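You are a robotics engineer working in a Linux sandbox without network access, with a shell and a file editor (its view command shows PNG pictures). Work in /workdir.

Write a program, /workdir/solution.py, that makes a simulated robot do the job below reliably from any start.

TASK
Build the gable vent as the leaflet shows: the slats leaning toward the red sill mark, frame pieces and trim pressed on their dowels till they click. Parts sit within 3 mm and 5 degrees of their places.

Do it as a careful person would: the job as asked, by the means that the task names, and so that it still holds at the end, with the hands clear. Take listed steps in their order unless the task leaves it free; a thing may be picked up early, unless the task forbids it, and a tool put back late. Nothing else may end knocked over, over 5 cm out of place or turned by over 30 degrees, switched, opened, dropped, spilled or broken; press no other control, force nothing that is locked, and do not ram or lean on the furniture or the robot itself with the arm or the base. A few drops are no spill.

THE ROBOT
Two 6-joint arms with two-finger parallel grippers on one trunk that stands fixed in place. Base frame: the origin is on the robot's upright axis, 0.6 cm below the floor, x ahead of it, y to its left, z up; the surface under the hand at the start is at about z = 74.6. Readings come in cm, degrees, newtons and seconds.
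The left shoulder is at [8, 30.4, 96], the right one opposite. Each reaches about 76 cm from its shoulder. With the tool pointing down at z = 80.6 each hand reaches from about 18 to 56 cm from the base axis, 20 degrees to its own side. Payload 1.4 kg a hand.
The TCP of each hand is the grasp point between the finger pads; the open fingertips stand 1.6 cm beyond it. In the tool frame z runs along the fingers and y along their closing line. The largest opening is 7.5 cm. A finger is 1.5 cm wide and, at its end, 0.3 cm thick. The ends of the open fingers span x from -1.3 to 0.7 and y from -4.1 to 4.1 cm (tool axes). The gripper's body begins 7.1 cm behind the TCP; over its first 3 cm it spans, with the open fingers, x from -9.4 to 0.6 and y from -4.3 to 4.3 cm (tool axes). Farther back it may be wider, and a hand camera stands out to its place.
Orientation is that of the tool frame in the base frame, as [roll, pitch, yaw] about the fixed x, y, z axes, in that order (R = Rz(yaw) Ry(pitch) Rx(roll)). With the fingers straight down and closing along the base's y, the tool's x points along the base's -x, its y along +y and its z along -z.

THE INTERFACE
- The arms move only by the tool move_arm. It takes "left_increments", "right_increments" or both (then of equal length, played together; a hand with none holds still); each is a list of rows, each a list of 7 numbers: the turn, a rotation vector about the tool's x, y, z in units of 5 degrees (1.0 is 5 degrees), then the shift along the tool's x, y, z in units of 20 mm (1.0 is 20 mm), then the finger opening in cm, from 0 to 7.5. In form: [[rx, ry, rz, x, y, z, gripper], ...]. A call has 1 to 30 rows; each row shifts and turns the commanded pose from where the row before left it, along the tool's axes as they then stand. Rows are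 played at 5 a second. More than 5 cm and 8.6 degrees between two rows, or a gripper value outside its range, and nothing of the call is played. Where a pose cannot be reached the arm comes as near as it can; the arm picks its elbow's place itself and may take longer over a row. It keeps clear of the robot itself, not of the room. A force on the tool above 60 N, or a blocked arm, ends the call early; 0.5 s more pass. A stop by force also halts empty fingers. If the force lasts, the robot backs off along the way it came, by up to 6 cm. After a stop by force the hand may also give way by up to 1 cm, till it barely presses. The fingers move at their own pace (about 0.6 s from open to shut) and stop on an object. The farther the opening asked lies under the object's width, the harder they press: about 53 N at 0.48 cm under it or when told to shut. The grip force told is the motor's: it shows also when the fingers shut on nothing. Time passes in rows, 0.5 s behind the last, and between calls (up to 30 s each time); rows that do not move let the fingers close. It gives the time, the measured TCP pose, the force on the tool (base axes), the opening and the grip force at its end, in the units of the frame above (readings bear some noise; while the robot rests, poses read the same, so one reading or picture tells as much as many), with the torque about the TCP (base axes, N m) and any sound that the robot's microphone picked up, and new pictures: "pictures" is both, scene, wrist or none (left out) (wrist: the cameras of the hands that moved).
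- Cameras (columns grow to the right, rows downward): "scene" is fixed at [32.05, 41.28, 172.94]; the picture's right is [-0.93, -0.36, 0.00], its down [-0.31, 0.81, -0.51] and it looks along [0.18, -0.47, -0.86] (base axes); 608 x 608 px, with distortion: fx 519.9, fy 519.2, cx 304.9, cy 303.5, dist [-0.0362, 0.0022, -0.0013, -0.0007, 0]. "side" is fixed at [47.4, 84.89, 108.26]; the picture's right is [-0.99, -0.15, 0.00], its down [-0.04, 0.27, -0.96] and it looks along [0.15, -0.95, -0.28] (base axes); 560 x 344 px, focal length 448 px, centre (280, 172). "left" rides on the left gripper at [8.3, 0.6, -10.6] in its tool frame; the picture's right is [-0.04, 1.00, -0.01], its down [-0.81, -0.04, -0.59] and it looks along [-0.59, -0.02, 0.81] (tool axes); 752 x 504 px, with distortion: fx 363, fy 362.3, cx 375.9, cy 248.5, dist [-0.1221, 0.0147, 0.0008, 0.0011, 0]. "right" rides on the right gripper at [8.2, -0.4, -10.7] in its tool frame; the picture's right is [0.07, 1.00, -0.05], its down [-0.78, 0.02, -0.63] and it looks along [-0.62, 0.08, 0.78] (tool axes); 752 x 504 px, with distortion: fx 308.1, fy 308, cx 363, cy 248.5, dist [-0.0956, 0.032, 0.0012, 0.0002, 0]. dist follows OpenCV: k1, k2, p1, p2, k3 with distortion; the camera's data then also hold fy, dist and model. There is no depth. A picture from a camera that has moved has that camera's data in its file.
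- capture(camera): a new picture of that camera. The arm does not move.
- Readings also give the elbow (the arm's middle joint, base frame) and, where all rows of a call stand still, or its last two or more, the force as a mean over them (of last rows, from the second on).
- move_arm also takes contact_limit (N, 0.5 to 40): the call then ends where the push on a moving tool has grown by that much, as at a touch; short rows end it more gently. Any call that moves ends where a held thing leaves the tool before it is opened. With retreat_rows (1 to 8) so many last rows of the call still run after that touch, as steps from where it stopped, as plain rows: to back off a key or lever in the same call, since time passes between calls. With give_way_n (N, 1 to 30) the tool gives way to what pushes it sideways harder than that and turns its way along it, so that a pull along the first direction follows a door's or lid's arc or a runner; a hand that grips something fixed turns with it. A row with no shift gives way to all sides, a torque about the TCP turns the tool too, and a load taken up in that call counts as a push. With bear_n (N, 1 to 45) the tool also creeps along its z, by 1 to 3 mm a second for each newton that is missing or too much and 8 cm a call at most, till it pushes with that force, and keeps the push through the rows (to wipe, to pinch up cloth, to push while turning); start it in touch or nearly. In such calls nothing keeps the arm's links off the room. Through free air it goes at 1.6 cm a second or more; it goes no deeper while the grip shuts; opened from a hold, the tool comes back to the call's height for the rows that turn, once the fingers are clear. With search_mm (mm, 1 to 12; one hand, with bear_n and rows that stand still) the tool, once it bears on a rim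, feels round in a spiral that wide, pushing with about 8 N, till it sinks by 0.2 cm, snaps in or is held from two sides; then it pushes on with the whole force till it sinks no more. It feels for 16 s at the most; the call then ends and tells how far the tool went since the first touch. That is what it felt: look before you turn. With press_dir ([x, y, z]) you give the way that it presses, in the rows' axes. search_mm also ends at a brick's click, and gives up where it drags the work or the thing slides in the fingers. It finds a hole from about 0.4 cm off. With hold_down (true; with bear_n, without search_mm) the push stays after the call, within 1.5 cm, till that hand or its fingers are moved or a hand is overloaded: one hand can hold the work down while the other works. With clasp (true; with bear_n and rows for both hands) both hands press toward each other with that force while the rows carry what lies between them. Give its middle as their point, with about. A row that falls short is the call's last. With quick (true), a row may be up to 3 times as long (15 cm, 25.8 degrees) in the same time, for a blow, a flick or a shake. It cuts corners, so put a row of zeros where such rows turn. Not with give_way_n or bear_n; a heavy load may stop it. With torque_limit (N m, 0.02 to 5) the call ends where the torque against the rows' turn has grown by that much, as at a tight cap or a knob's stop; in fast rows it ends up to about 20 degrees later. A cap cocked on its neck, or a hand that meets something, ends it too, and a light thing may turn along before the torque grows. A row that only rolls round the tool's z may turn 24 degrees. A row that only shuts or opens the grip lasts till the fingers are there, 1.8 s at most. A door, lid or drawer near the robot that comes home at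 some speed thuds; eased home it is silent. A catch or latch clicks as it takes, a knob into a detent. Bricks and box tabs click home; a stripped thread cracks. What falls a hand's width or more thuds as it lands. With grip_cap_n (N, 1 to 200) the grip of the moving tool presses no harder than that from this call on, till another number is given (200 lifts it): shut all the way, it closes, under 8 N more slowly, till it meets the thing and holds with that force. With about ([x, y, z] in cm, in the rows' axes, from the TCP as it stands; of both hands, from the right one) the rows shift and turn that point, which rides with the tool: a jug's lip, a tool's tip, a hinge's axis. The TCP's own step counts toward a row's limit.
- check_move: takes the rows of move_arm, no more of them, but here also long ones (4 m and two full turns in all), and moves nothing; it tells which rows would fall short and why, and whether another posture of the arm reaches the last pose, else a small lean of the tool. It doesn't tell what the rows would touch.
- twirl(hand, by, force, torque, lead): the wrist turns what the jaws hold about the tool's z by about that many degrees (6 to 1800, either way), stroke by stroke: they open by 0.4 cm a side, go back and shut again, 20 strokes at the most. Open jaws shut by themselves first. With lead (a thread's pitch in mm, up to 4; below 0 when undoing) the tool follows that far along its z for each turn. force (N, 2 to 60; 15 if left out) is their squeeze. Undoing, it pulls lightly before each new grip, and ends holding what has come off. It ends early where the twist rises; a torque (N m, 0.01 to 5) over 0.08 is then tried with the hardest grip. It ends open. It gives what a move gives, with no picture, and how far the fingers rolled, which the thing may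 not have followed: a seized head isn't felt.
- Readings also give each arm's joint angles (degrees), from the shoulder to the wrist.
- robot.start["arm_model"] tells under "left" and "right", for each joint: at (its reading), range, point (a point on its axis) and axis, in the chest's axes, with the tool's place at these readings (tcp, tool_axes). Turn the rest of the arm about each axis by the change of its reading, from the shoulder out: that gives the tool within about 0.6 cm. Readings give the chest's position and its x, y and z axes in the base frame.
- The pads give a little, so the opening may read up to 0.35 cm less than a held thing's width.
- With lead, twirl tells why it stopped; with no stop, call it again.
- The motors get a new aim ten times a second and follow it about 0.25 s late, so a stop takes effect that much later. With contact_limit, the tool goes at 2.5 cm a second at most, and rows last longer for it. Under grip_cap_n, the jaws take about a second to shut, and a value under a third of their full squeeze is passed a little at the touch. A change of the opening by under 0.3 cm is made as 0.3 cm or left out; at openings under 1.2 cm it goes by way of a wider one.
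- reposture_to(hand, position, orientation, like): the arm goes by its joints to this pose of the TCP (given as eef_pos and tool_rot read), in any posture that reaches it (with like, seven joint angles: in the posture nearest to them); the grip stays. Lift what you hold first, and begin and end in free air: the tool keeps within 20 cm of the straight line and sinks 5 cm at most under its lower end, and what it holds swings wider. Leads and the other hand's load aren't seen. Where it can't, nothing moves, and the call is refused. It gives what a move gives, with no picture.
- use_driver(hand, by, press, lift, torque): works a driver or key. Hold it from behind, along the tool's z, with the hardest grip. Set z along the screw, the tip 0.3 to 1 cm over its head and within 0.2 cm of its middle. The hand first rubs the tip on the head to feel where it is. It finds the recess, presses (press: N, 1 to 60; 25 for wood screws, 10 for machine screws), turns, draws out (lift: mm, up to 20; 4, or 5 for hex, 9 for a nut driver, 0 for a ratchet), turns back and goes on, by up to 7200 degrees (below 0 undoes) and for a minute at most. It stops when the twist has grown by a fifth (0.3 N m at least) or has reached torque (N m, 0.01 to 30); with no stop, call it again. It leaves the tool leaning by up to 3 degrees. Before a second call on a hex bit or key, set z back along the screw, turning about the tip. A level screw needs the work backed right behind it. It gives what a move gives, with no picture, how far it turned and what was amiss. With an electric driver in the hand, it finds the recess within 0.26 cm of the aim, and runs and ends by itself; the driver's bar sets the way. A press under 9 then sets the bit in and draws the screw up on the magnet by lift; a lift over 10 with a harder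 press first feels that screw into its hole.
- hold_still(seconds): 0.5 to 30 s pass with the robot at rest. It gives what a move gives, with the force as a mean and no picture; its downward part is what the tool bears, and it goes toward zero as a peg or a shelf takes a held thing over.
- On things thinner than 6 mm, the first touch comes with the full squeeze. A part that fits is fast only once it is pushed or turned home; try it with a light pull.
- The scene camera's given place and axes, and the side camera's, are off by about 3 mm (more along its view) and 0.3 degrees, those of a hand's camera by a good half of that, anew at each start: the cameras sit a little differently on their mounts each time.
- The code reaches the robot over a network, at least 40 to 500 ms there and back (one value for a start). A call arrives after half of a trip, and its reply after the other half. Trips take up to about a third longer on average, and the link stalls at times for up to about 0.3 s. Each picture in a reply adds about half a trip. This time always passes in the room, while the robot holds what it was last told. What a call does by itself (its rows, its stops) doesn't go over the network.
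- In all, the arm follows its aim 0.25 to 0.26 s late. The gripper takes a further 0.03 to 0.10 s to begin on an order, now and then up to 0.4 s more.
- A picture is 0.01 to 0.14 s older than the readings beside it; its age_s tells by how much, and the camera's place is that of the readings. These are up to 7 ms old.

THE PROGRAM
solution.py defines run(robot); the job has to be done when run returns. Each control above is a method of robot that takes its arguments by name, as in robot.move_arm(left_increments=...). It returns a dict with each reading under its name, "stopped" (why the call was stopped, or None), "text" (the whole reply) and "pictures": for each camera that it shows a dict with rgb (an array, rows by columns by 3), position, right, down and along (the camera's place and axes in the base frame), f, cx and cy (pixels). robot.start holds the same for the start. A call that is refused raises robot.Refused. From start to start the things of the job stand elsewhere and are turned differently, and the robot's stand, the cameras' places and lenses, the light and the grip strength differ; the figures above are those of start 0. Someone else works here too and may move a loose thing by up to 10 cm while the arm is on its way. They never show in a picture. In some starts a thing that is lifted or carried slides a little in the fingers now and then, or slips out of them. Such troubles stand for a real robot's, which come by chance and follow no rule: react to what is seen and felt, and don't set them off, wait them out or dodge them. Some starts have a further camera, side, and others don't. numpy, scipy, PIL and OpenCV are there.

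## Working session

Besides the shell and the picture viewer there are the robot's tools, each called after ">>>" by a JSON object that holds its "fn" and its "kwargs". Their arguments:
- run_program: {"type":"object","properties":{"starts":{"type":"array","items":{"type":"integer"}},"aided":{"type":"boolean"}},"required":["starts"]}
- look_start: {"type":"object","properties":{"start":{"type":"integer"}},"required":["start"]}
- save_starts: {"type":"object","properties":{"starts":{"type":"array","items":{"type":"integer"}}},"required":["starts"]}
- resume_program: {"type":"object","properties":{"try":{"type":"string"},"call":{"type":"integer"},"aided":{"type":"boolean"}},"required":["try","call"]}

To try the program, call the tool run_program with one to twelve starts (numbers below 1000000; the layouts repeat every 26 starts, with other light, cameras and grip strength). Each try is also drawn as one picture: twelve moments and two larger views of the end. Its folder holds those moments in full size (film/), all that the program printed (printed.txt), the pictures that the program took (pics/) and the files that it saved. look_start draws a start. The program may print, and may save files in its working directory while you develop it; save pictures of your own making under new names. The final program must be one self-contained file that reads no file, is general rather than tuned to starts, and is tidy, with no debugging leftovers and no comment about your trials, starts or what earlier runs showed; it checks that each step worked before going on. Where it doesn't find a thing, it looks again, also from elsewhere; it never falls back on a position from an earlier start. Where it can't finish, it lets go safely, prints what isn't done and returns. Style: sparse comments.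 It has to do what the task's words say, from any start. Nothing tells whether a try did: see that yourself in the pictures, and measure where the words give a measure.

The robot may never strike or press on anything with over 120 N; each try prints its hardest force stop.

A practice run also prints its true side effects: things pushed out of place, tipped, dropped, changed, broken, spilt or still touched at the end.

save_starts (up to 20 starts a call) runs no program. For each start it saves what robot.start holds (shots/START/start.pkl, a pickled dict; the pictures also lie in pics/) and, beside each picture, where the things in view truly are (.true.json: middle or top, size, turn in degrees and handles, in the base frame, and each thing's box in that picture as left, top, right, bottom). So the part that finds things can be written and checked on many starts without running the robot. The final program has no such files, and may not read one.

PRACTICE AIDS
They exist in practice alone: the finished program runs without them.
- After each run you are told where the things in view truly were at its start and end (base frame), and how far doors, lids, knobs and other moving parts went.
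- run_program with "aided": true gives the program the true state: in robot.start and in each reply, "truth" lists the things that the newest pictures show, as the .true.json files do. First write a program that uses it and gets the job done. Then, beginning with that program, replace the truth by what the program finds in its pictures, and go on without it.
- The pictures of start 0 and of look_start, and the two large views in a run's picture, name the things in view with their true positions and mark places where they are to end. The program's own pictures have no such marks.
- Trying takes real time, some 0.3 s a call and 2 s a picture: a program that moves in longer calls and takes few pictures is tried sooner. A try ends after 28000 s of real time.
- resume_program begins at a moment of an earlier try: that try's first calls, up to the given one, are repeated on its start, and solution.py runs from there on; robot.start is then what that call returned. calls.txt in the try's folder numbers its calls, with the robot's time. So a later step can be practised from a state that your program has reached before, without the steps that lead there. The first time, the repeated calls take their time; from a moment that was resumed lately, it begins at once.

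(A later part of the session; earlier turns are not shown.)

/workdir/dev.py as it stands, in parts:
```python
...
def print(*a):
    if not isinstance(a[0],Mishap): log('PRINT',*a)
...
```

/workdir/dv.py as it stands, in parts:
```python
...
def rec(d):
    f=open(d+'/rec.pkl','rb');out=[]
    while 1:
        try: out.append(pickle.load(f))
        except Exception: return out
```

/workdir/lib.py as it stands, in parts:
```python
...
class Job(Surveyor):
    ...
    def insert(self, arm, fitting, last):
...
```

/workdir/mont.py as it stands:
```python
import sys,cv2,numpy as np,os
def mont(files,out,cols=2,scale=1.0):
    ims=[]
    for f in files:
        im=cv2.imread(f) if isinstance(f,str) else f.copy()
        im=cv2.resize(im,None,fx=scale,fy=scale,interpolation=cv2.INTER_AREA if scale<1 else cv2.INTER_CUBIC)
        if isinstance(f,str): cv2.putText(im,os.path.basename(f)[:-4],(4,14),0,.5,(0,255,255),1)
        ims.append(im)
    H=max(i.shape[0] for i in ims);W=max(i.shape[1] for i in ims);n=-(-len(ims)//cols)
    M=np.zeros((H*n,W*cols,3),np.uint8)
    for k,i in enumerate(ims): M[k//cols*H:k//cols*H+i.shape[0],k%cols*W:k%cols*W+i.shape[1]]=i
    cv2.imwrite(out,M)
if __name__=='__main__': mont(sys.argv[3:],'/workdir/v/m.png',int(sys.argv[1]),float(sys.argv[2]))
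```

```bash
cd /workdir && awk '$2>1400' runs/057_start656/calls.txt | awk '{printf "%s:%s:%s ", $1,$2,substr($4,1,1)} END{print ""}'; ./pv 057 656 6 0.33 lr:840-999
```

```text
790:1400.2:m 791:1401.3:h 792:1401.4:c 793:1404.5:m 794:1405.5:h 795:1405.6:c 796:1409.3:m 797:1410.3:h 798:1410.4:c 799:1413.7:m 800:1414.8:h 801:1414.8:c 802:1418.8:m 803:1419.9:h 804:1420.0:c 805:1423.5:m 806:1427.8:m 807:1428.9:h 808:1429.0:c 809:1433.0:m 810:1434.0:h 811:1434.1:c 812:1440.5:m 813:1441.6:h 814:1441.7:c 815:1446.3:m 816:1447.4:h 817:1447.6:c 818:1452.5:m 819:1486.6:m 820:1487.6:h 821:1487.7:c 822:1487.8:c 823:1489.7:m 824:1491.1:m 825:1492.8:m 826:1495.0:m 827:1496.1:m 828:1498.7:m 829:1499.8:h 830:1499.9:c 831:1500.0:c 832:1507.0:m 833:1510.6:m 834:1511.7:h 835:1511.8:c 836:1511.9:c 837:1513.6:m 838:1514.6:m 839:1515.5:m 840:1516.9:m 841:1518.1:m 842:1520.3:m 843:1521.4:h 844:1521.4:c 845:1521.6:c 846:1525.7:m 847:1529.8:m 848:1530.9:h 849:1530.9:c 850:1531.1:c 851:1533.2:m 852:1534.2:m 853:1535.3:h 854:1535.3:c 855:1535.5:c 856:1537.0:m 857:1539.0:m 858:1540.2:m 859:1541.2:h 860:1541.3:c 861:1541.4:c 862:1543.0:m 863:1543.9:m 864:1544.9:m 865:1545.9:m 866:1546.9:m 867:1547.8:m 868:1548.8:m 869:1549.8:m 870:1550.8:m 871:1551.8:m 872:1553.7:m 873:1554.9:m 874:1556.0:h 875:1556.0:c 876:1556.2:c 877:1557.9:m 878:1560.1:m 879:1561.2:h 880:1561.2:c 881:1561.4:c 882:1566.1:m 883:1568.3:m 884:1569.4:h 885:1569.4:c 886:1571.2:m 887:1572.2:m 888:1573.1:m 889:1574.5:m 890:1576.7:m 891:1579.1:m 892:1580.2:h 893:1580.2:c 894:1580.4:c 895:1589.5:m 896:1593.7:m 897:1594.8:h 898:1594.8:c 899:1595.0:c 900:1596.8:m 901:1597.7:m 902:1598.8:m 903:1599.7:m 904:1601.1:m 905:1602.1:m 906:1603.1:m 907:1604.7:m 908:1606.9:m 909:1608.0:h 910:1608.1:c 911:1608.2:c 912:1613.6:m 913:1618.9:m 914:1619.9:h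 915:1620.0:c 916:1620.1:c 917:1622.0:m 918:1623.0:m 919:1624.0:m 920:1625.1:h 921:1625.1:c 922:1625.2:c 923:1626.8:m 924:1629.3:m 925:1631.3:m 926:1632.5:m 927:1633.6:h 928:1633.7:c 929:1633.8:c 930:1635.5:m 931:1637.7:m 932:1638.7:h 933:1638.8:c 934:1639.0:c 935:1644.8:m 936:1647.7:m 937:1648.7:h 938:1648.8:c 939:1650.5:m 940:1651.5:m 941:1652.8:m 942:1655.0:m 943:1657.2:m 944:1658.3:h 945:1658.4:c 946:1658.5:c 947:1666.9:m 948:1668.0:h 949:1668.1:c 950:1668.2:c 951:1669.8:m 952:1670.8:m 953:1671.8:m 954:1673.4:m 955:1674.5:m 956:1676.8:m 957:1677.8:h 958:1677.9:c 959:1678.0:c 960:1683.9:m 961:1685.0:h 962:1685.0:c 963:1685.1:c 964:1689.3:m 965:1690.4:h 966:1690.5:c 967:1690.6:c 968:1692.4:m 969:1693.8:m 970:1694.7:m 971:1695.7:m 972:1696.9:m 973:1699.1:m 974:1701.3:m 975:1705.7:m 976:1706.7:h 977:1706.8:c 978:1706.9:c 979:1710.1:m 980:1714.3:m 981:1715.4:h 982:1715.5:c 983:1715.6:c 984:1717.4:m 985:1718.4:m 986:1719.4:m 987:1720.5:m 988:1721.6:h 989:1721.7:c 990:1721.8:c 991:1723.2:m 992:1725.8:m 993:1727.8:m 994:1729.0:m 995:1730.0:h 996:1730.1:c 997:1730.2:c 998:1731.6:m 999:1732.6:m 1000:1734.6:m 1001:1735.8:m 1002:1736.8:h 1003:1736.9:c 1004:1737.0:c 1005:1738.6:m 1006:1740.8:m 1007:1741.9:h 1008:1742.1:c 1009:1742.2:c 1010:1747.8:m 1011:1752.0:m 1012:1753.1:h 1013:1753.2:c 1014:1754.5:h 1015:1754.6:c 
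38 (1162, 1488, 3)
```

View /workdir/v/m.png

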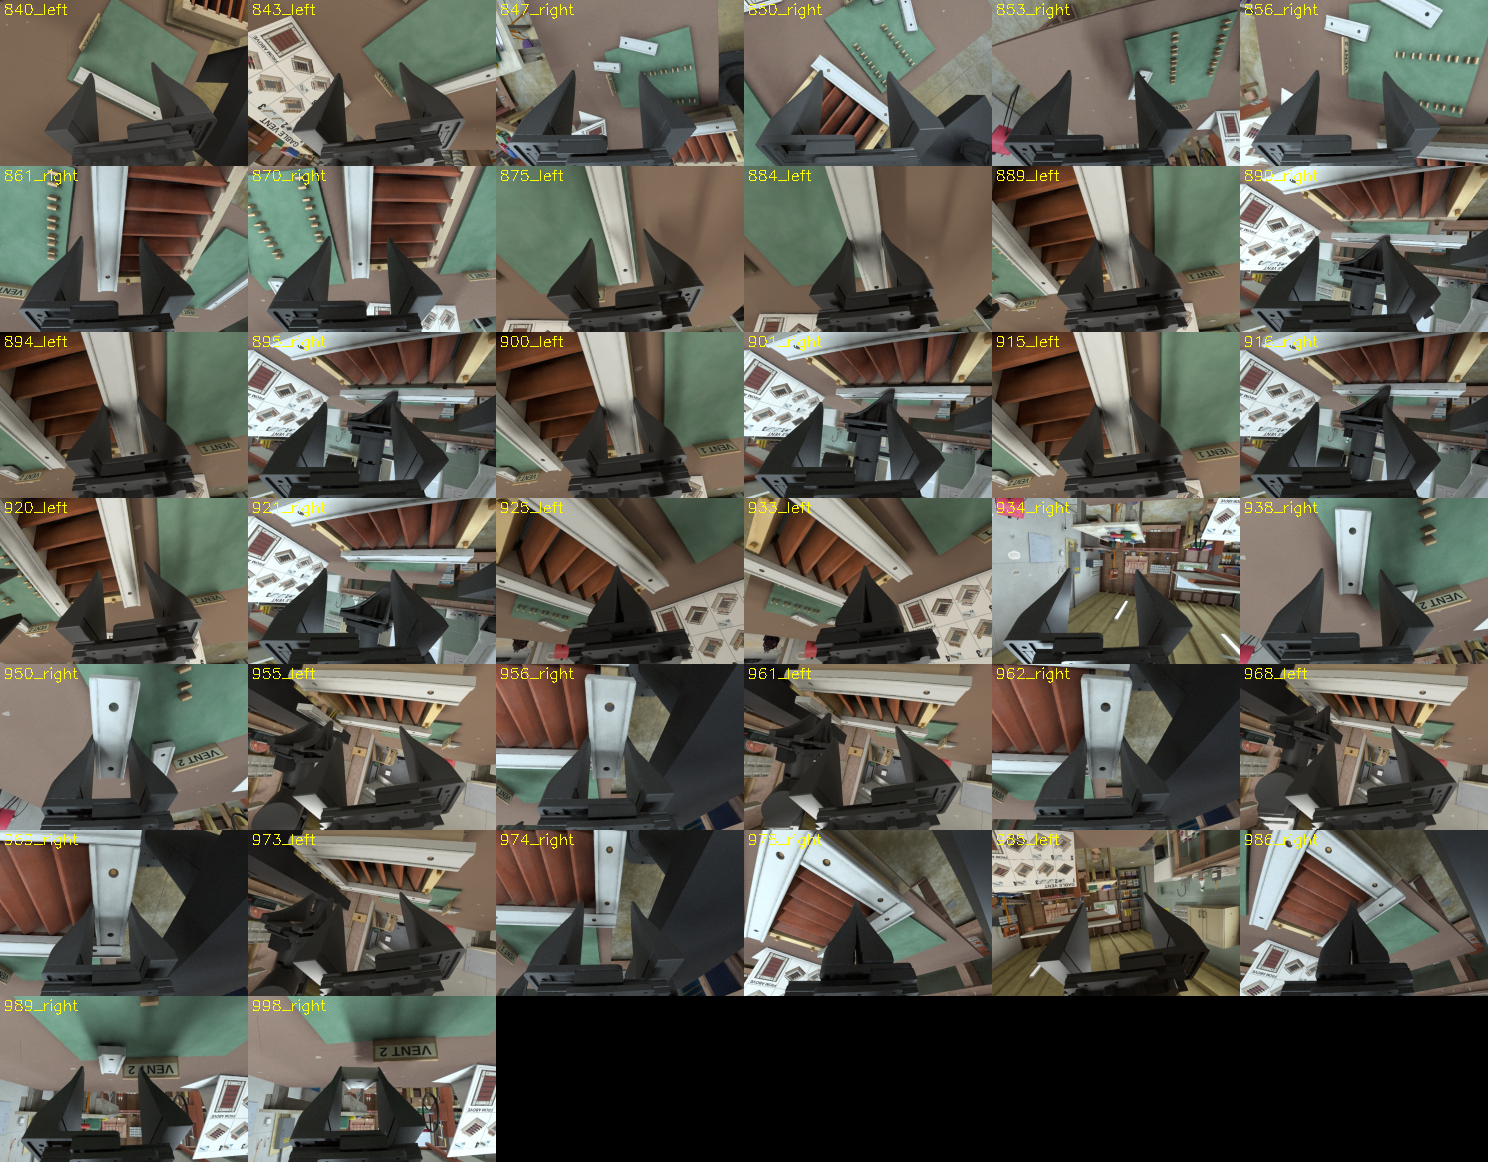

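```bash
cd /workdir && awk '$2>1280 && $2<1402' runs/057_start656/calls.txt | awk '{printf "%s:%s:%s ", $1,$2,substr($4,1,1)} END{print ""}'; ./pv 057 656 6 0.33 lrs:785-875; grep -n "clicked" src/*.py; sed -n 1,120p src/i_survey.py
```

```text
697:1280.5:m 698:1282.5:m 699:1283.8:m 700:1284.8:h 701:1284.9:c 702:1285.0:c 703:1287.0:m 704:1288.0:m 705:1289.1:h 706:1289.2:c 707:1289.3:c 708:1290.9:m 709:1291.8:m 710:1292.8:m 711:1293.8:m 712:1296.4:m 713:1298.4:m 714:1300.4:m 715:1301.5:m 716:1302.6:h 717:1302.7:c 718:1303.0:c 719:1304.8:m 720:1306.9:m 721:1308.0:h 722:1308.1:c 723:1308.3:c 724:1310.0:h 725:1310.0:c 726:1310.2:c 727:1319.8:m 728:1323.2:m 729:1324.2:h 730:1324.3:c 731:1324.4:c 732:1326.1:m 733:1327.5:m 734:1328.7:m 735:1330.9:m 736:1331.9:h 737:1332.0:c 738:1332.1:c 739:1339.1:m 740:1340.5:m 741:1344.8:m 742:1345.8:h 743:1345.9:c 744:1346.3:c 745:1348.4:m 746:1349.3:m 747:1350.3:m 748:1351.3:m 749:1352.4:h 750:1352.4:c 751:1352.5:c 752:1354.0:m 753:1354.9:m 754:1355.9:m 755:1356.9:m 756:1357.9:m 757:1358.8:m 758:1359.8:m 759:1361.8:m 760:1363.1:m 761:1364.1:h 762:1364.2:c 763:1364.3:c 764:1365.7:m 765:1366.7:m 766:1367.7:m 767:1369.7:m 768:1370.8:m 769:1371.9:h 770:1372.0:c 771:1372.3:c 772:1373.7:m 773:1374.6:m 774:1375.6:m 775:1376.6:m 776:1377.6:m 777:1378.5:m 778:1380.5:m 779:1381.7:m 780:1382.8:h 781:1382.8:c 782:1383.0:c 783:1384.6:m 784:1386.8:m 785:1387.9:h 786:1388.0:c 787:1388.1:c 788:1395.3:m 789:1396.0:m 790:1400.2:m 791:1401.3:h 792:1401.4:c 
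24 (804, 1488, 3)
src/h_motion.py:20:        self.reply, self.clicked = robot.start, False
src/h_motion.py:24:        self.clicked |= any(sound in str(reply.get("heard")) for sound in ("snap", "click"))
src/j_job.py:60:        mishap, self.clicked = None, False
src/j_job.py:292:        fitting, self.clicked = Fitting(world, seat, part, flip), False
src/j_job.py:298:            if not self.clicked:
src/j_job.py:342:            if self.clicked or height < last + (min(0.4 + attempt / 20, 0.56) if fitting.pins else 0.9):
src/j_job.py:396:        while not self.clicked:
src/j_job.py:408:        elif self.clicked:
src/j_job.py:427:                if self.clicked:
src/j_job.py:433:        if not self.clicked:
# ---------------------------------------------------------------- keeping track of the things

SLANTS = unit(np.array([(-1, 0, 1.5), (0, 1, 1.5), (0, -1, 1.5), (1, 0, 1.5)]))
SEEN = 0.43
SEARCHES = [(["frame"], 0.5), (["board"], 0.3), (["left jamb", "right jamb"], 0.56), (["slat"], 0.56), (["long trim"], 0.56),
            (["rail"], 0.56), (["short trim"], 0.56)]


def evidence(bodies, views):
    return sum((view.met.get(body, 0) for view in views for body in bodies), np.zeros((2, 2)))


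def gone(bodies, views):
    met = evidence(bodies, views)
    return met[0, 1] > 25 and agreement(met) < SEEN


class Surveyor(Rig):
    surveyed = False

    def tour(self, points, count):
        """Pictures of points from all sides, so many by each free hand."""
        normals, points = np.tile(SLANTS, (len(points), 1)), np.repeat(points, len(SLANTS), 0)
        views, seen, free = [], np.zeros(len(points)), [arm for arm in self.arms.values() if not arm.held]
        for arm in free:
            own = points[:, 1] * SIDE[arm.side] > (points[:, 1] * SIDE[arm.side]).max() - 130 / len(free)
            for _ in range(count):
                seen[own] = self.watch(arm, points[own], normals[own], 15, seen[own])
                views += self.look(arm.side)
            self.park(arm)
        return views

    def find_frame(self):
        world = self.world
        for attempt in range(6):
            for view in self.tour(self.table_points(), 1) if attempt > 3 else self.look("scene"):
                Finder(world, [view]).find(["frame"], 0.42)
            if world.frame.local is not None:
                return
            for arm in self.arms.values():
                self.travel(arm, arm.rest + (RANDOM.uniform(-35, 35), 0, 0, 0, 0, 0))
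        raise Mishap("the frame is nowhere to be seen")

    def table_points(self):
        return grid(range(26, 75, 8), range(-64, 65, 8), [self.world.table + 2])

    def mistrust(self, place):
        """Allows that the loose things round a place have been nudged."""
        for body in self.world.known(self.world.frame):
            if body.parent is None and norm((body.middle - place)[:2]) < 45:
                body.doubt((0, 0, 2), (0.7, 0.7, 0), np.eye(4))

    def survey(self, near=None):
        """Looks round a place, and over the whole table if that isn't enough, for all that has no place or has left it."""
        world, views = self.world, []
        self.park()
        if world.frame.local is None:
            self.find_frame()
            views += self.look("scene") + self.tour(apply(world.frame.pose, world.frame.shape.dowels * 1.3), 1)
            world.balance_colours(views)
        else:
            views += self.look("scene")
        if near is not None:
            self.mistrust(near)
            views += self.tour(near * (1, 1, 0) + grid((-10, 0, 10), (-10, 0, 10), [world.table + 2]), 2)
            self.take_stock(views)
        for again in (False, True):
            if near is None and not again or any(body.local is None for body in (world.frame, *world.parts)):
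                self.take_stock(views[:3] + self.tour(self.table_points(), 4))
        self.surveyed = True

    def trace_on_table(self, base, views):
        moves = grid(*[range(-12, 13, 4)] * 2, range(-30, 31, 15))
        starts = shift(moves * (1, 1, 0)) @ base.pose @ turn("z", moves[:, 2])
        return self.world.trace(views, base, starts, 0.52, (0.1, 0.1, 5), (1.5, 1.5, 0.1))

    def take_stock(self, views):
        world, frame = self.world, self.world.frame
        world.balance_colours(views)
        vent = world.stack(frame)
        if len(vent) > 1 and (gone(vent, views) or gone([frame], views)):  # the jambs also match one slot off
            if not any(self.trace_on_table(frame, [view]) for view in views[:4]) and gone(vent, views):
                raise Mishap("the vent isn't where it was")
        for body in world.known():
            loose = not body.fixed and not isinstance(body.parent, Arm) and len(world.stack(body)) == 1
            double = any(other.kind == body.kind and norm(other.middle - body.middle) < 0.6 for other in world.known(body))
            if loose and (double or gone([body], views)):
                body.forget()
        finder = Finder(world, views)
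        world.study(views)
        for slanted in (False, True):
            for kinds, least in SEARCHES:
                if finder.find(kinds, least - 0.08 * slanted, slanted):
                    world.study(views)
        for body in world.known():
            world.set_right(views, body)
        if frame.local is None:
            raise Mishap("the frame is nowhere to be seen")
        world.set_sill(views)
        if world.edge is None:
            world.edge = finder.table_edge()
        for board in world.known(frame, *world.parts):
            world.homes.setdefault(board, board.middle)
        world.farthest = max(world.farthest, *(apply(b.pose, b.shape.hull)[:, 0].max() + 2 for b in world.known()))

    def confirm(self, body, *cameras):
        views = self.look(*cameras, focus=body)
        grade = agreement(evidence([body], views))
        if isinstance(body.parent, Arm) and grade < SEEN + 0.08:
            hand, slips = body.parent.pose, grid((-3, -1.5, 0, 1.5, 3), range(-45, 46, 15), (0, 1.2))
            starts = hand @ shift(slips * Z) @ turn("y", slips[:, 1]) @ body.local @ shift(slips[:, :1] * Y)
            if self.world.trace(views, body, starts, max(grade + 0.14, SEEN + 0.04), (1.5, 6, 1.5), (0.6, 0.15, 0.6), hand):
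                views = self.look(*cameras, focus=body)
        if agreement(evidence(self.world.stack(body), views)) < SEEN:
            raise Mishap(f"the {body.kind} isn't where it should be", body.middle)
        if self.world.set_right(views, body):
            raise Mishap(f"the {body.kind} is the other way up", body.middle)
        return views
```

View /workdir/v/m.png

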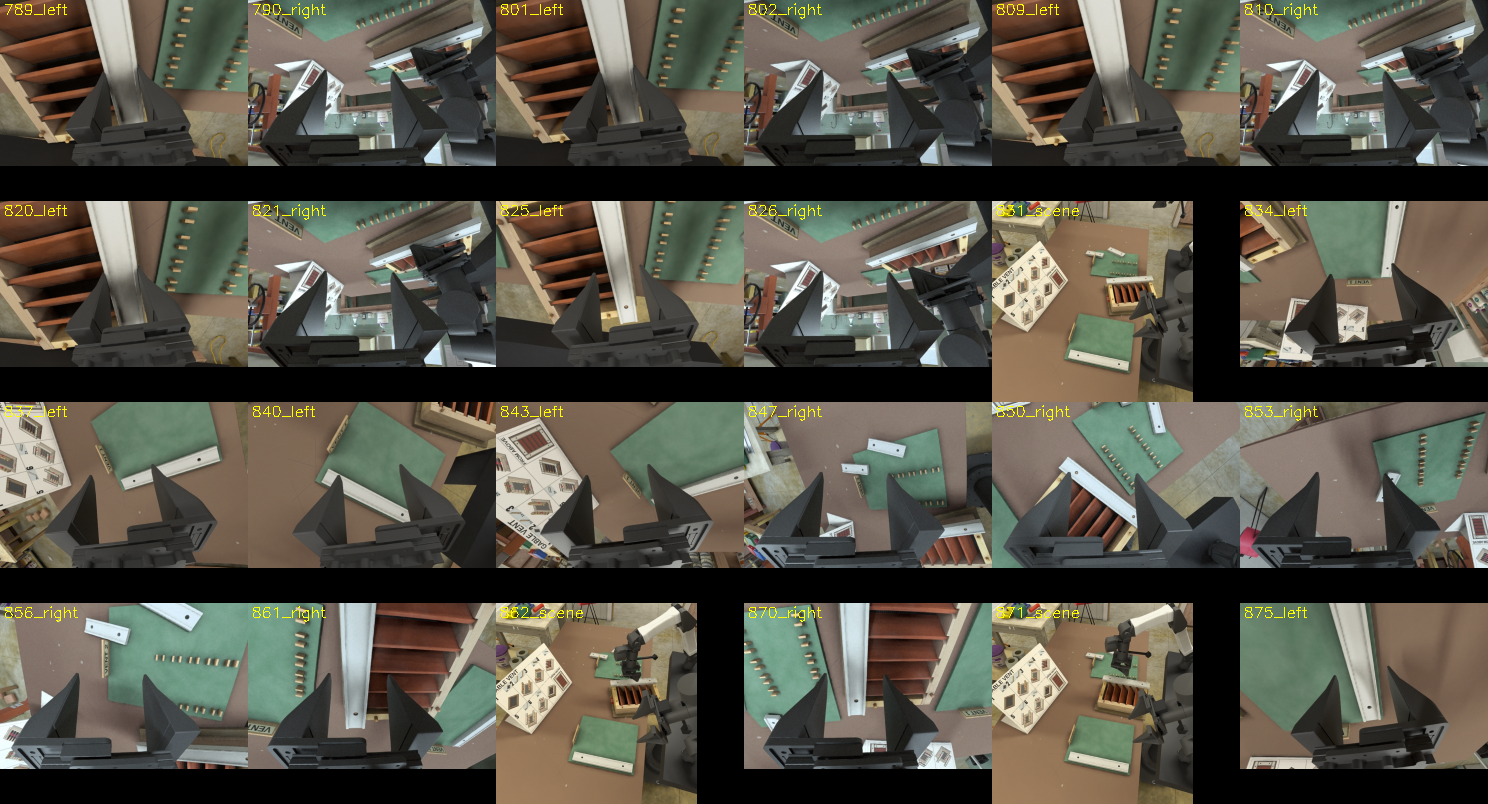

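```bash
cd /workdir && cat dv.py | head -40; cat hook.py | head -60; grep -n "def frame_grasp" -A42 src/g_plan.py; grep -n "def pressing" -A30 src/g_plan.py; ls -d runs/*/ | wc -l; ls runs/*/*.pkl 2>/dev/null | wc -l; ls runs/*/*.pkl | tail -5
```

```text
import os;os.environ['OPENBLAS_NUM_THREADS']='1'
import json,pickle,glob,time
from lib import *
from scipy.optimize import least_squares
from mont import mont
np.set_printoptions(precision=2,suppress=True,linewidth=170)
def pic(f):
    c=json.load(open(f+'.json'));c['rgb']=cv2.imread(f+'.png')[...,::-1].copy();return c
def load(f): return View(pic(f))
def draw(v,things,others=(),k=1,crop=False,sp=5,mask=True):
    im=v.rgb[...,::-1].copy()
    if mask: im[v.blocked>0]=im[v.blocked>0]//2+np.uint8([70,0,0])
    im=cv2.resize(im,None,fx=k,fy=k,interpolation=cv2.INTER_CUBIC);al=[]
    for i,t in enumerate(things):
        uv=(v.project(outline(v,t,[o for o in (*things,*others) if o is not t],sp/k)[0])+.5)*k-.5;al+=list(uv)
        col={'left jamb':(255,0,0),'right jamb':(0,0,255),'rail':(255,0,255),'slat':(0,255,0),'frame':(255,255,0),'board':(0,255,255),'sign':(0,255,255)}.get(t.kind,(255,100,0))
        for p in uv: cv2.circle(im,tuple(np.rint(p*16).astype(int)),12,col,-1,cv2.LINE_AA,4)
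    if crop and al:
        a=np.maximum(np.min(al,0)-20,0).astype(int);b=(np.max(al,0)+20).astype(int);im=im[a[1]:b[1],a[0]:b[0]]
    return im
NAMES={'screened back frame':'frame','cedar slat':'slat','frame rail':'rail','slat board':'board','jamb board':'board'}
def from_truth(T,s=None):
    if s is None: s=[t for t in T if t['name'][:3]=='scr'][0]['size'][1]/28
    S={k:v.scaled(s) for k,v in SHAPES.items()};out=[]
    for t in T:
        k=NAMES.get(t['name'],t['name'])
        if k not in S: continue
        P=shift(t['centre'])@turn('z',t['yaw']+(90 if k in('rail','slat','short trim') else 0))
        if t['tilt']<45:
            if k in('frame','rail','left jamb','right jamb'): P=P@shift((0,0,-.51*s))
            if k=='board': P=P@shift((0,0,-1.95*s))@turn('z',180*(P[0,1]<0))
        th=Thing(k,S[k],P);th.tilt=t['tilt'];out.append(th)
    return out,s
def rec(d):
    f=open(d+'/rec.pkl','rb');out=[]
    while 1:
        try: out.append(pickle.load(f))
        except Exception: return out
import zlib,io
os.makedirs('st',exist_ok=True);_IN=[0]
def dumper(cls,n):
    f=getattr(cls,n)
    def w(self,*a,**k):
        if not _IN[0]:
            for arm in self.arms.values(): arm.lens.rgb=arm.lens.light=arm.lens.slopes=None
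            r,p,self.robot,self.reply=self.robot,self.reply,None,None;b=io.BytesIO();_P(b).dump((self,n,a));self.robot,self.reply=r,p
            open(f'st/{CALLS[0]:04d}.z','wb').write(zlib.compress(b.getvalue(),1))
        _IN[0]+=1
        try: return f(self,*a,**k)
        finally: _IN[0]-=1
    setattr(cls,n,w)
dumper(Job,'check');dumper(Surveyor,'confirm')
428:    def frame_grasp(self, way):
429-        """The grasp on the frame or a piece of it that goes farthest along a way, and that part of the way."""
430-        world, frame = self.world, self.world.frame
431-        handles = [Handle(shift(centre) @ turn("z", 90 * (half[0] > half[1])), np.r_[np.sort(half[:2]), half[2]])
432-                   for centre, half in frame.shape.boxes[1:]]
433-        handles += [Handle(part.local, part.shape.half) for part in world.parts if part.fixed and part.kind != "slat"]
434-        things, options = world.known(*world.stack(frame)), []
435-        for handle, arm in itertools.product(handles, world.arms.values()):
436-            def reached(poses, grips):
437-                return np.all([slack(arm.solve_roughly(shift(up * Z) @ poses @ grips)) > 3 for up in (0, 3)], 0)
438-
439-            def undone(good):
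440-                left = 1 - np.cumprod(good, 0).mean(0)
441-                return 20 * left + 5 * (left > 0)
442-
443-            some = way[np.linspace(1, len(way) - 1, 5).astype(int), None]
444-            x, costs = self.picks(arm, frame, handle, lambda x: undone(reached(some, handle.tools(x))), skew=0)
445-            for k in varied(x, costs, 15):
446-                grasp = Grasp(arm, handle, x[k], costs[k])
447-                good = reached(way, grasp.tool) & (world.hand_clearance(way @ grasp.tool, grasp.opening, things).min(1) > 0.05)
448-                cost = grasp.cost - undone(reached(some[:, 0], grasp.tool)) + undone(good)
449-                options.append((cost, grasp, way[:np.cumprod(good).sum()]))
450-        return min((o for o in options if len(o[2]) > 1), key=lambda o: o[0], default=(NO, None, []))[1:]
451-
452-    def path_gaps(self, arm, q, width):
453-        """Along postures: the least gap to the surroundings, and to the other arm."""
454-        world, other = self.world, self.world.other(arm)
455-        things = [body for body in world.known() if body is not arm.held and (not arm.held or body.parent is not arm.held)]
456-        balls, others = rough_arm(arm, q, width), rough_arm(other, other.q, other.width)
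457-        gaps, between_arms = world.clearance(balls, ROUGH_RADII, things).min(1), ball_gap(balls, others)
458-        if arm.held:
459-            poses = arm.tool(q) @ arm.held.local
460-            gaps = np.minimum(gaps, world.clearance(apply(poses, arm.held.shape.hull), 0, things).min(1))
461-            load = box_distance(apply(inv(poses), others), arm.held.shape.boxes) - ROUGH_RADII
462-            between_arms = np.minimum(between_arms, load.min(1))
463-        return gaps, between_arms
464-
465-    def route(self, arm, goal, width):
466-        """Postures to pass on the way to a goal, and whether that way is safe."""
467-        ends = np.array([arm.q, goal])
468-        tools = arm.tool(ends)
469-        end_gaps = np.minimum(*self.path_gaps(arm, ends, width))
470-
283:    def pressing(self, point, newtons, stroke=0 * Z):
284-        """The arm and the pose of its shut fingers that bear on a point, or stroke from it, with the least twist in the wrist."""
285-        world, options = self.world, []
286-        steps, lean = np.linspace(0 * Z, stroke, 1 + int(norm(stroke) / 1.5)), 50 if stroke.any() else 33
287-
288-        def unpack(x):
289-            tools = turn("x", x[:, 0]) @ turn("y", x[:, 1]) @ turn("z", x[:, 2]) @ DOWN
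290-            tips = apply(tools, FINGERTIPS)
291-            weights = np.exp((tips[..., 2].min(1, keepdims=True) - tips[..., 2]) / 0.03)
292-            return shift(point - np.einsum("nk,nkj->nj", weights / weights.sum(1, keepdims=True), tips)) @ tools
293-
294-        for arm in world.arms.values():
295-            def cheap(x):
296-                q = arm.solve_roughly(unpack(x))
297-                give = arm.give(q + arm.errors[0], -newtons * Z, apply(inv(arm.base), point))
298-                return (strain(q) + strain(arm.solve_roughly(shift(stroke + 3 * Z) @ unpack(x))) + abs(q[:, 5]) / 200
299-                        + 8 * np.log1p(((give / (25, 25, 25, 4, 4, 4)) ** 2).sum(1)))
300-
301-            def dear(x):
302-                return sum(crowding(world.hand_clearance(shift(s + 0.5 * Z) @ unpack(x), 0, world.known())) for s in steps)
303-
304-            x, costs = search(cheap, dear, (-lean, -lean, -180), (lean, lean, 180), count=9000, share=100, rounds=4)
305-            options.append((costs[0], arm, unpack(x[:1])[0]))
306-        return min(options, key=lambda o: o[0])
307-
308-    def stroking(self, part):
309-        """Where to put a fingertip on a part that can't be grasped, and how to draw it to where it can be."""
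310-        world, top, here, options = self.world, Handle.facing(part, part.pose[2, :3]), part.local, []
311-        arm = min(world.arms.values(), key=lambda a: norm(shoulder(a.side) - part.middle))
312-        grips = top.tools(grid((-1, 1), [0], range(-60, 61, 10), [0.5], [1], (-12, 0, 12), (-8, 0, 8)))
313-        for end, bearing, length in grid((-1, 1), range(-105, 106, 15), (3, 6, 9, 12)):
239
1857
runs/056_start625/ck_678.pkl
runs/056_start625/ck_725.pkl
runs/056_start625/ck_771.pkl
runs/056_start625/ck_816.pkl
runs/056_start625/rec.pkl
```

```bash
cd /workdir && cat dev.py | head -70; ls runs/*/rec.pkl | wc -l; du -ch runs/*/rec.pkl | tail -1; python3 - <<'E'
import sys; sys.path.insert(0,'/workdir')
import dv,glob
f=sorted(glob.glob('/workdir/runs/04*/rec.pkl'))[-1]; print(f)
R=dv.rec(f[:-8]); print(len(R)); 
for r in R[100:104]: print(str(r)[:1500]); print()
E
```

```text
import pickle,time,os
np.set_printoptions(precision=2,suppress=True,linewidth=200)
REC=open('rec.pkl','wb');LOG=open('log.txt','w');DEPTH_=[0];CALLS=[0];T0=time.time()
import builtins
def log(*a): builtins.print(f'{CALLS[0]:3d}'+' '*DEPTH_[0],*a,file=LOG,flush=True)
def brief(a):
    if isinstance(a,Arm): return a.side[0].upper()
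    if isinstance(a,Body): return f'{a.kind}@{np.round(a.middle).astype(int) if a.local is not None else None}'
    if isinstance(a,Seat): return '>'+a.name
    if isinstance(a,Grasp): return f'G({a.arm.side[0]} c{a.cost:.1f} {a.x.round(1)})'
    if isinstance(a,(float,np.floating)): return f'{a:.2f}'
    if isinstance(a,(bool,np.bool_,str)): return str(a)
    if isinstance(a,tuple): return ' '.join(map(brief,a))
    return ''
def trace(cls,*names):
    for n in names:
        if not hasattr(cls,n): continue
        def w(self,*a,_f=getattr(cls,n),_n=n,**k):
            if cls is not Planner: log(_n,brief(a))
            DEPTH_[0]+=1;t=time.process_time()
            try: r=_f(self,*a,**k)
            except Mishap as e:
                if not hasattr(e,'told'): log('MISHAP',e);e.told=1
                raise
            finally: DEPTH_[0]-=1
            if cls is Planner: log(_n,brief(a),'->',brief(r),f'{time.process_time()-t:.1f}s')
            return r
        setattr(cls,n,w)
_gi=Grasp.__init__
def gi(self,arm,handle,x,cost): _gi(self,arm,handle,x,cost);self.x=x
Grasp.__init__=gi
def overlay(v,things):
    im=v.rgb[...,::-1].copy();cv2.drawContours(im,cv2.findContours(v.blocked,1,1)[0],-1,(120,0,0),1)
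    for t in things:
        col={'left jamb':(255,0,0),'right jamb':(0,0,255),'rail':(255,0,255),'slat':(0,255,0),'frame':(255,255,0),'board':(0,255,255)}.get(t.kind,(255,100,0))
        for p in v.project(outline(v,t,[o for o in things if o is not t],6)[0]): cv2.circle(im,tuple(np.rint(p*16).astype(int).tolist()),9,col,-1,cv2.LINE_AA,4)
    return im
_st=World.study;os.makedirs('ov',exist_ok=True)
def st(self,views,focus=None):
    l0=focus and focus.local;_st(self,views,focus)
    for v in views:
        n=v.arm.side[0] if v.arm else 's'
        log('see',n,' '.join(f'{b.kind[:2].upper() if b is focus else b.kind[:2]}{q*100:.0f}/{c:.0f}' for b,(q,c) in ((b,(agreement(m),m[0,1])) for b,m in v.met.items()) if c>100 or q<.45 and c>30 or b is focus or b.kind=='frame'),between(np.eye(4),inv(l0)@focus.local) if focus and v is views[-1] else '')
        cv2.imwrite(f'ov/{CALLS[0]:03d}{n}.jpg',overlay(v,[b.at(b.pose) for b in self.known()]))
World.study=st
Body.grade=0
class Spy:
    def __init__(s,robot): s.r=robot;s.start=robot.start;s.Refused=robot.Refused;s.truth=robot.start.get('truth');s.keys=set(robot.start)|{'left_mean force','right_mean force'}
    def __getattr__(s,n):
        if n[0]=='_': raise AttributeError(n)
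        def f(**k):
            r=getattr(s.r,n)(**k);CALLS[0]+=1
            pickle.dump((CALLS[0],n,k,{a:b for a,b in r.items() if a!='pictures'}),REC);REC.flush()
            if n=='capture': s.truth=r.get('truth')
            for key in r:
                if key not in s.keys and key not in('taken','stops so far') and 'allow a turn' not in key or key=='stopped' and r[key]: log('!!',key,':',str(r[key])[:200])
            return r
        return f
trace(Planner,'frame_grasp','sign_grasp')
trace(Job,*[n for n in vars(Job) if n[0]!='_' and n not in('withdraw','slide','feed','poise','touch','let_go','check','occupant','persist','build','secure','insert','oversee')])
trace(Surveyor,'survey','take_stock')
def report(w):
    import sys;sys.path.insert(0,'/workdir');import dv,tr
    T,sz=dv.from_truth(tr.truth(int(os.getcwd().split('start')[-1])%26));o='';ft=[x for x in T if x.kind=='frame'][0];off=w.frame.middle-ft.middle
    for b in w.bodies:
        if b.local is None: o+=f' [{b.kind} NONE]';continue
        x=min((x for x in T if x.kind==b.kind),key=lambda x:norm(x.middle-b.middle),default=b)
        d=norm(x.middle+off-b.middle);a=min(apart(b.pose@f,x.pose)[1] for f in b.shape.flips)
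        o+=f' {b.kind[:2]}{b.grade*100:.0f}'+(f'({d:.1f},{a:.0f}/{getattr(x,"tilt",0):.0f})' if d>.7 or abs(a-getattr(x,"tilt",0))>4 else '')
    return f'sz{w.size-sz:+.3f} off{off} edge{w.edge}'+o
173
402M	total
/workdir/runs/046_start396/rec.pkl
992
(101, 'move_arm', {'right_increments': [[-0.0296167, 0.2948611, -0.0046934, 0.2916115, 0.0230889, 0.9366062, 0.0], [0.0430819, -0.0222769, -0.0076985, 0.0077638, -0.0087349, 0.3630118, 0.0], [0.0431827, -0.0223268, -0.0077609, 0.0084459, -0.0074661, 0.3629521, 0.0], [0.0, 0.0, 0.0, 0.0, 0.0, 0.0, 0.0]]}, {'stopped': None, 'text': "time_s: 227.2\nleft_eef_pos: [32.04, 39.42, 113.99]\nleft_tool_rot: [179.9, 60.5, -160.0]\nleft_contact_force: [1.2, 0.5, -2.8]\nleft_wrist_torque: [0.02, -0.05, -0.08]\nleft_width: 7.49\nleft_gripper_force: 0.1\nleft_joint angles: [-19.6, -35.2, 0.0, 110.3, 44.4, 90.4, 0.2]\nleft_elbow: [-6.41, 25.58, 117.6]\nright_eef_pos: [46.26, -9.69, 83.67]\nright_tool_rot: [179.2, 9.4, -144.0]\nright_contact_force: [-1.2, -0.5, 2.4]\nright_wrist_torque: [-0.09, 0.05, -0.05]\nright_width: 0.0\nright_gripper_force: 44.8\nright_joint angles: [26.8, 46.2, 0.0, 71.7, 52.9, 87.7, -9.1]\nright_elbow: [24.81, -20.49, 114.3]\nright joints allow a turn about the tool's z of: [130.0, -110.0]\nchest position: [-0.01, -0.02, 96.0]\nchest axes: [[1.0, 0.0, 0.0], [0.0, 1.0, 0.0], [0.0, 0.0, 1.0]]", 'time_s': 227.2, 'left_eef_pos': [32.04, 39.42, 113.99], 'left_tool_rot': [179.9, 60.5, -160.0], 'left_contact_force': [1.2, 0.5, -2.8], 'left_wrist_torque': [0.02, -0.05, -0.08], 'left_width': 7.49, 'left_gripper_force': 0.1, 'left_joint angles': [-19.6, -35.2, 0.0, 110.3, 44.4, 90.4, 0.2], 'left_elbow': [-6.41, 25.58, 117.6], 'right_eef_pos': [46.26, -9.69, 83.67], 'right_tool_

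(102, 'move_arm', {'right_increments': [[0.0826302, 0.0086215, 0.1440593, 0.047729, -0.029169, 0.2628327, 0.0], [0.0, 0.0, 0.0, 0.0, 0.0, 0.0, 0.0]]}, {'stopped': None, 'text': "time_s: 228.2\nleft_eef_pos: [32.04, 39.42, 113.99]\nleft_tool_rot: [179.9, 60.5, -160.0]\nleft_contact_force: [1.1, 0.1, -1.1]\nleft_wrist_torque: [0.05, -0.06, -0.11]\nleft_width: 7.49\nleft_gripper_force: 0.2\nleft_joint angles: [-19.6, -35.2, 0.0, 110.3, 44.4, 90.4, 0.2]\nleft_elbow: [-6.41, 25.58, 117.6]\nright_eef_pos: [46.24, -9.66, 83.16]\nright_tool_rot: [179.3, 9.2, -144.5]\nright_contact_force: [0.3, -1.3, 1.5]\nright_wrist_torque: [-0.04, 0.09, 0.04]\nright_width: 0.0\nright_gripper_force: 45.5\nright_joint angles: [26.9, 46.8, 0.0, 71.8, 52.4, 87.9, -8.5]\nright_elbow: [25.0, -20.38, 114.1]\nright joints allow a turn about the tool's z of: [130.0, -110.0]\nchest position: [-0.01, -0.02, 96.0]\nchest axes: [[1.0, 0.0, 0.0], [0.0, 1.0, 0.0], [0.0, 0.0, 1.0]]", 'time_s': 228.2, 'left_eef_pos': [32.04, 39.42, 113.99], 'left_tool_rot': [179.9, 60.5, -160.0], 'left_contact_force': [1.1, 0.1, -1.1], 'left_wrist_torque': [0.05, -0.06, -0.11], 'left_width': 7.49, 'left_gripper_force': 0.2, 'left_joint angles': [-19.6, -35.2, 0.0, 110.3, 44.4, 90.4, 0.2], 'left_elbow': [-6.41, 25.58, 117.6], 'right_eef_pos': [46.24, -9.66, 83.16], 'right_tool_rot': [179.3, 9.2, -144.5], 'right_contact_force': [0.3, -1.3, 1.5], 'right_wrist_torque': [-0.04, 0.09, 0.04], 'right_width': 0.0, 'right_gripper_force': 45.

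(103, 'move_arm', {'right_increments': [[0.0013046, -0.0236265, -0.020645, 0.0271276, -0.0142154, 0.1828995, 0.0], [-0.0941565, 0.6406983, 0.0168527, 0.7404189, 0.0806597, 0.8677415, 0.0], [-0.0943762, 0.64067, 0.0167277, 0.731335, 0.0798791, 0.8627731, 0.0], [0.0, 0.0, 0.0, 0.0, 0.0, 0.0, 0.0]]}, {'stopped': None, 'text': "time_s: 229.6\nleft_eef_pos: [32.04, 39.42, 113.99]\nleft_tool_rot: [179.9, 60.5, -160.0]\nleft_contact_force: [0.8, -0.3, -2.8]\nleft_wrist_torque: [0.01, -0.02, -0.07]\nleft_width: 7.49\nleft_gripper_force: 0.0\nleft_joint angles: [-19.6, -35.2, 0.0, 110.3, 44.4, 90.4, 0.2]\nleft_elbow: [-6.41, 25.58, 117.6]\nright_eef_pos: [46.13, -9.69, 82.51]\nright_tool_rot: [179.5, 9.1, -144.4]\nright_contact_force: [0.8, 0.4, 14.1]\nright_wrist_torque: [0.03, -0.03, 0.04]\nright_width: 0.0\nright_gripper_force: 45.8\nright_joint angles: [27.0, 47.0, 0.0, 73.0, 51.0, 88.2, -8.5]\nright_elbow: [25.02, -20.3, 114.0]\nright joints allow a turn about the tool's z of: [130.0, -110.0]\nchest position: [-0.03, -0.02, 96.0]\nchest axes: [[1.0, 0.0, 0.0002], [0.0, 1.0, 0.0], [-0.0002, 0.0, 1.0]]", 'time_s': 229.6, 'left_eef_pos': [32.04, 39.42, 113.99], 'left_tool_rot': [179.9, 60.5, -160.0], 'left_contact_force': [0.8, -0.3, -2.8], 'left_wrist_torque': [0.01, -0.02, -0.07], 'left_width': 7.49, 'left_gripper_force': 0.0, 'left_joint angles': [-19.6, -35.2, 0.0, 110.3, 44.4, 90.4, 0.2], 'left_elbow': [-6.41, 25.58, 117.6], 'right_eef_pos': [46.13, -9.69, 82.51], 'right_tool_r

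(104, 'move_arm', {'right_increments': [[0.0579502, -0.0286732, 0.016361, -0.0183603, -0.0419202, -0.0663751, 0.0], [-0.06405, 0.4270874, 0.0095676, 0.4769005, 0.0551855, 0.5767128, 0.0], [-0.0641306, 0.4270752, 0.0095709, 0.4729797, 0.0547505, 0.5743342, 0.0], [0.0, 0.0, 0.0, 0.0, 0.0, 0.0, 0.0]]}, {'stopped': None, 'text': "time_s: 231.0\nleft_eef_pos: [32.04, 39.42, 113.99]\nleft_tool_rot: [179.9, 60.5, -160.0]\nleft_contact_force: [1.6, 0.3, -2.3]\nleft_wrist_torque: [0.07, -0.06, -0.09]\nleft_width: 7.49\nleft_gripper_force: 0.1\nleft_joint angles: [-19.6, -35.2, 0.0, 110.3, 44.4, 90.4, 0.2]\nleft_elbow: [-6.41, 25.58, 117.6]\nright_eef_pos: [46.1, -9.76, 82.43]\nright_tool_rot: [179.7, 9.0, -144.3]\nright_contact_force: [0.7, -0.2, 22.7]\nright_wrist_torque: [0.04, -0.08, 0.03]\nright_width: 0.0\nright_gripper_force: 45.3\nright_joint angles: [27.0, 47.0, 0.0, 73.2, 50.9, 88.4, -8.6]\nright_elbow: [25.02, -20.3, 114.0]\nright joints allow a turn about the tool's z of: [130.0, -110.0]\nchest position: [-0.04, -0.01, 96.0]\nchest axes: [[1.0, 0.0, 0.0004], [0.0, 1.0, -0.0001], [-0.0004, 0.0001, 1.0]]", 'time_s': 231.0, 'left_eef_pos': [32.04, 39.42, 113.99], 'left_tool_rot': [179.9, 60.5, -160.0], 'left_contact_force': [1.6, 0.3, -2.3], 'left_wrist_torque': [0.07, -0.06, -0.09], 'left_width': 7.49, 'left_gripper_force': 0.1, 'left_joint angles': [-19.6, -35.2, 0.0, 110.3, 44.4, 90.4, 0.2], 'left_elbow': [-6.41, 25.58, 117.6], 'right_eef_pos': [46.1, -9.76, 82.43], 'right_
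```

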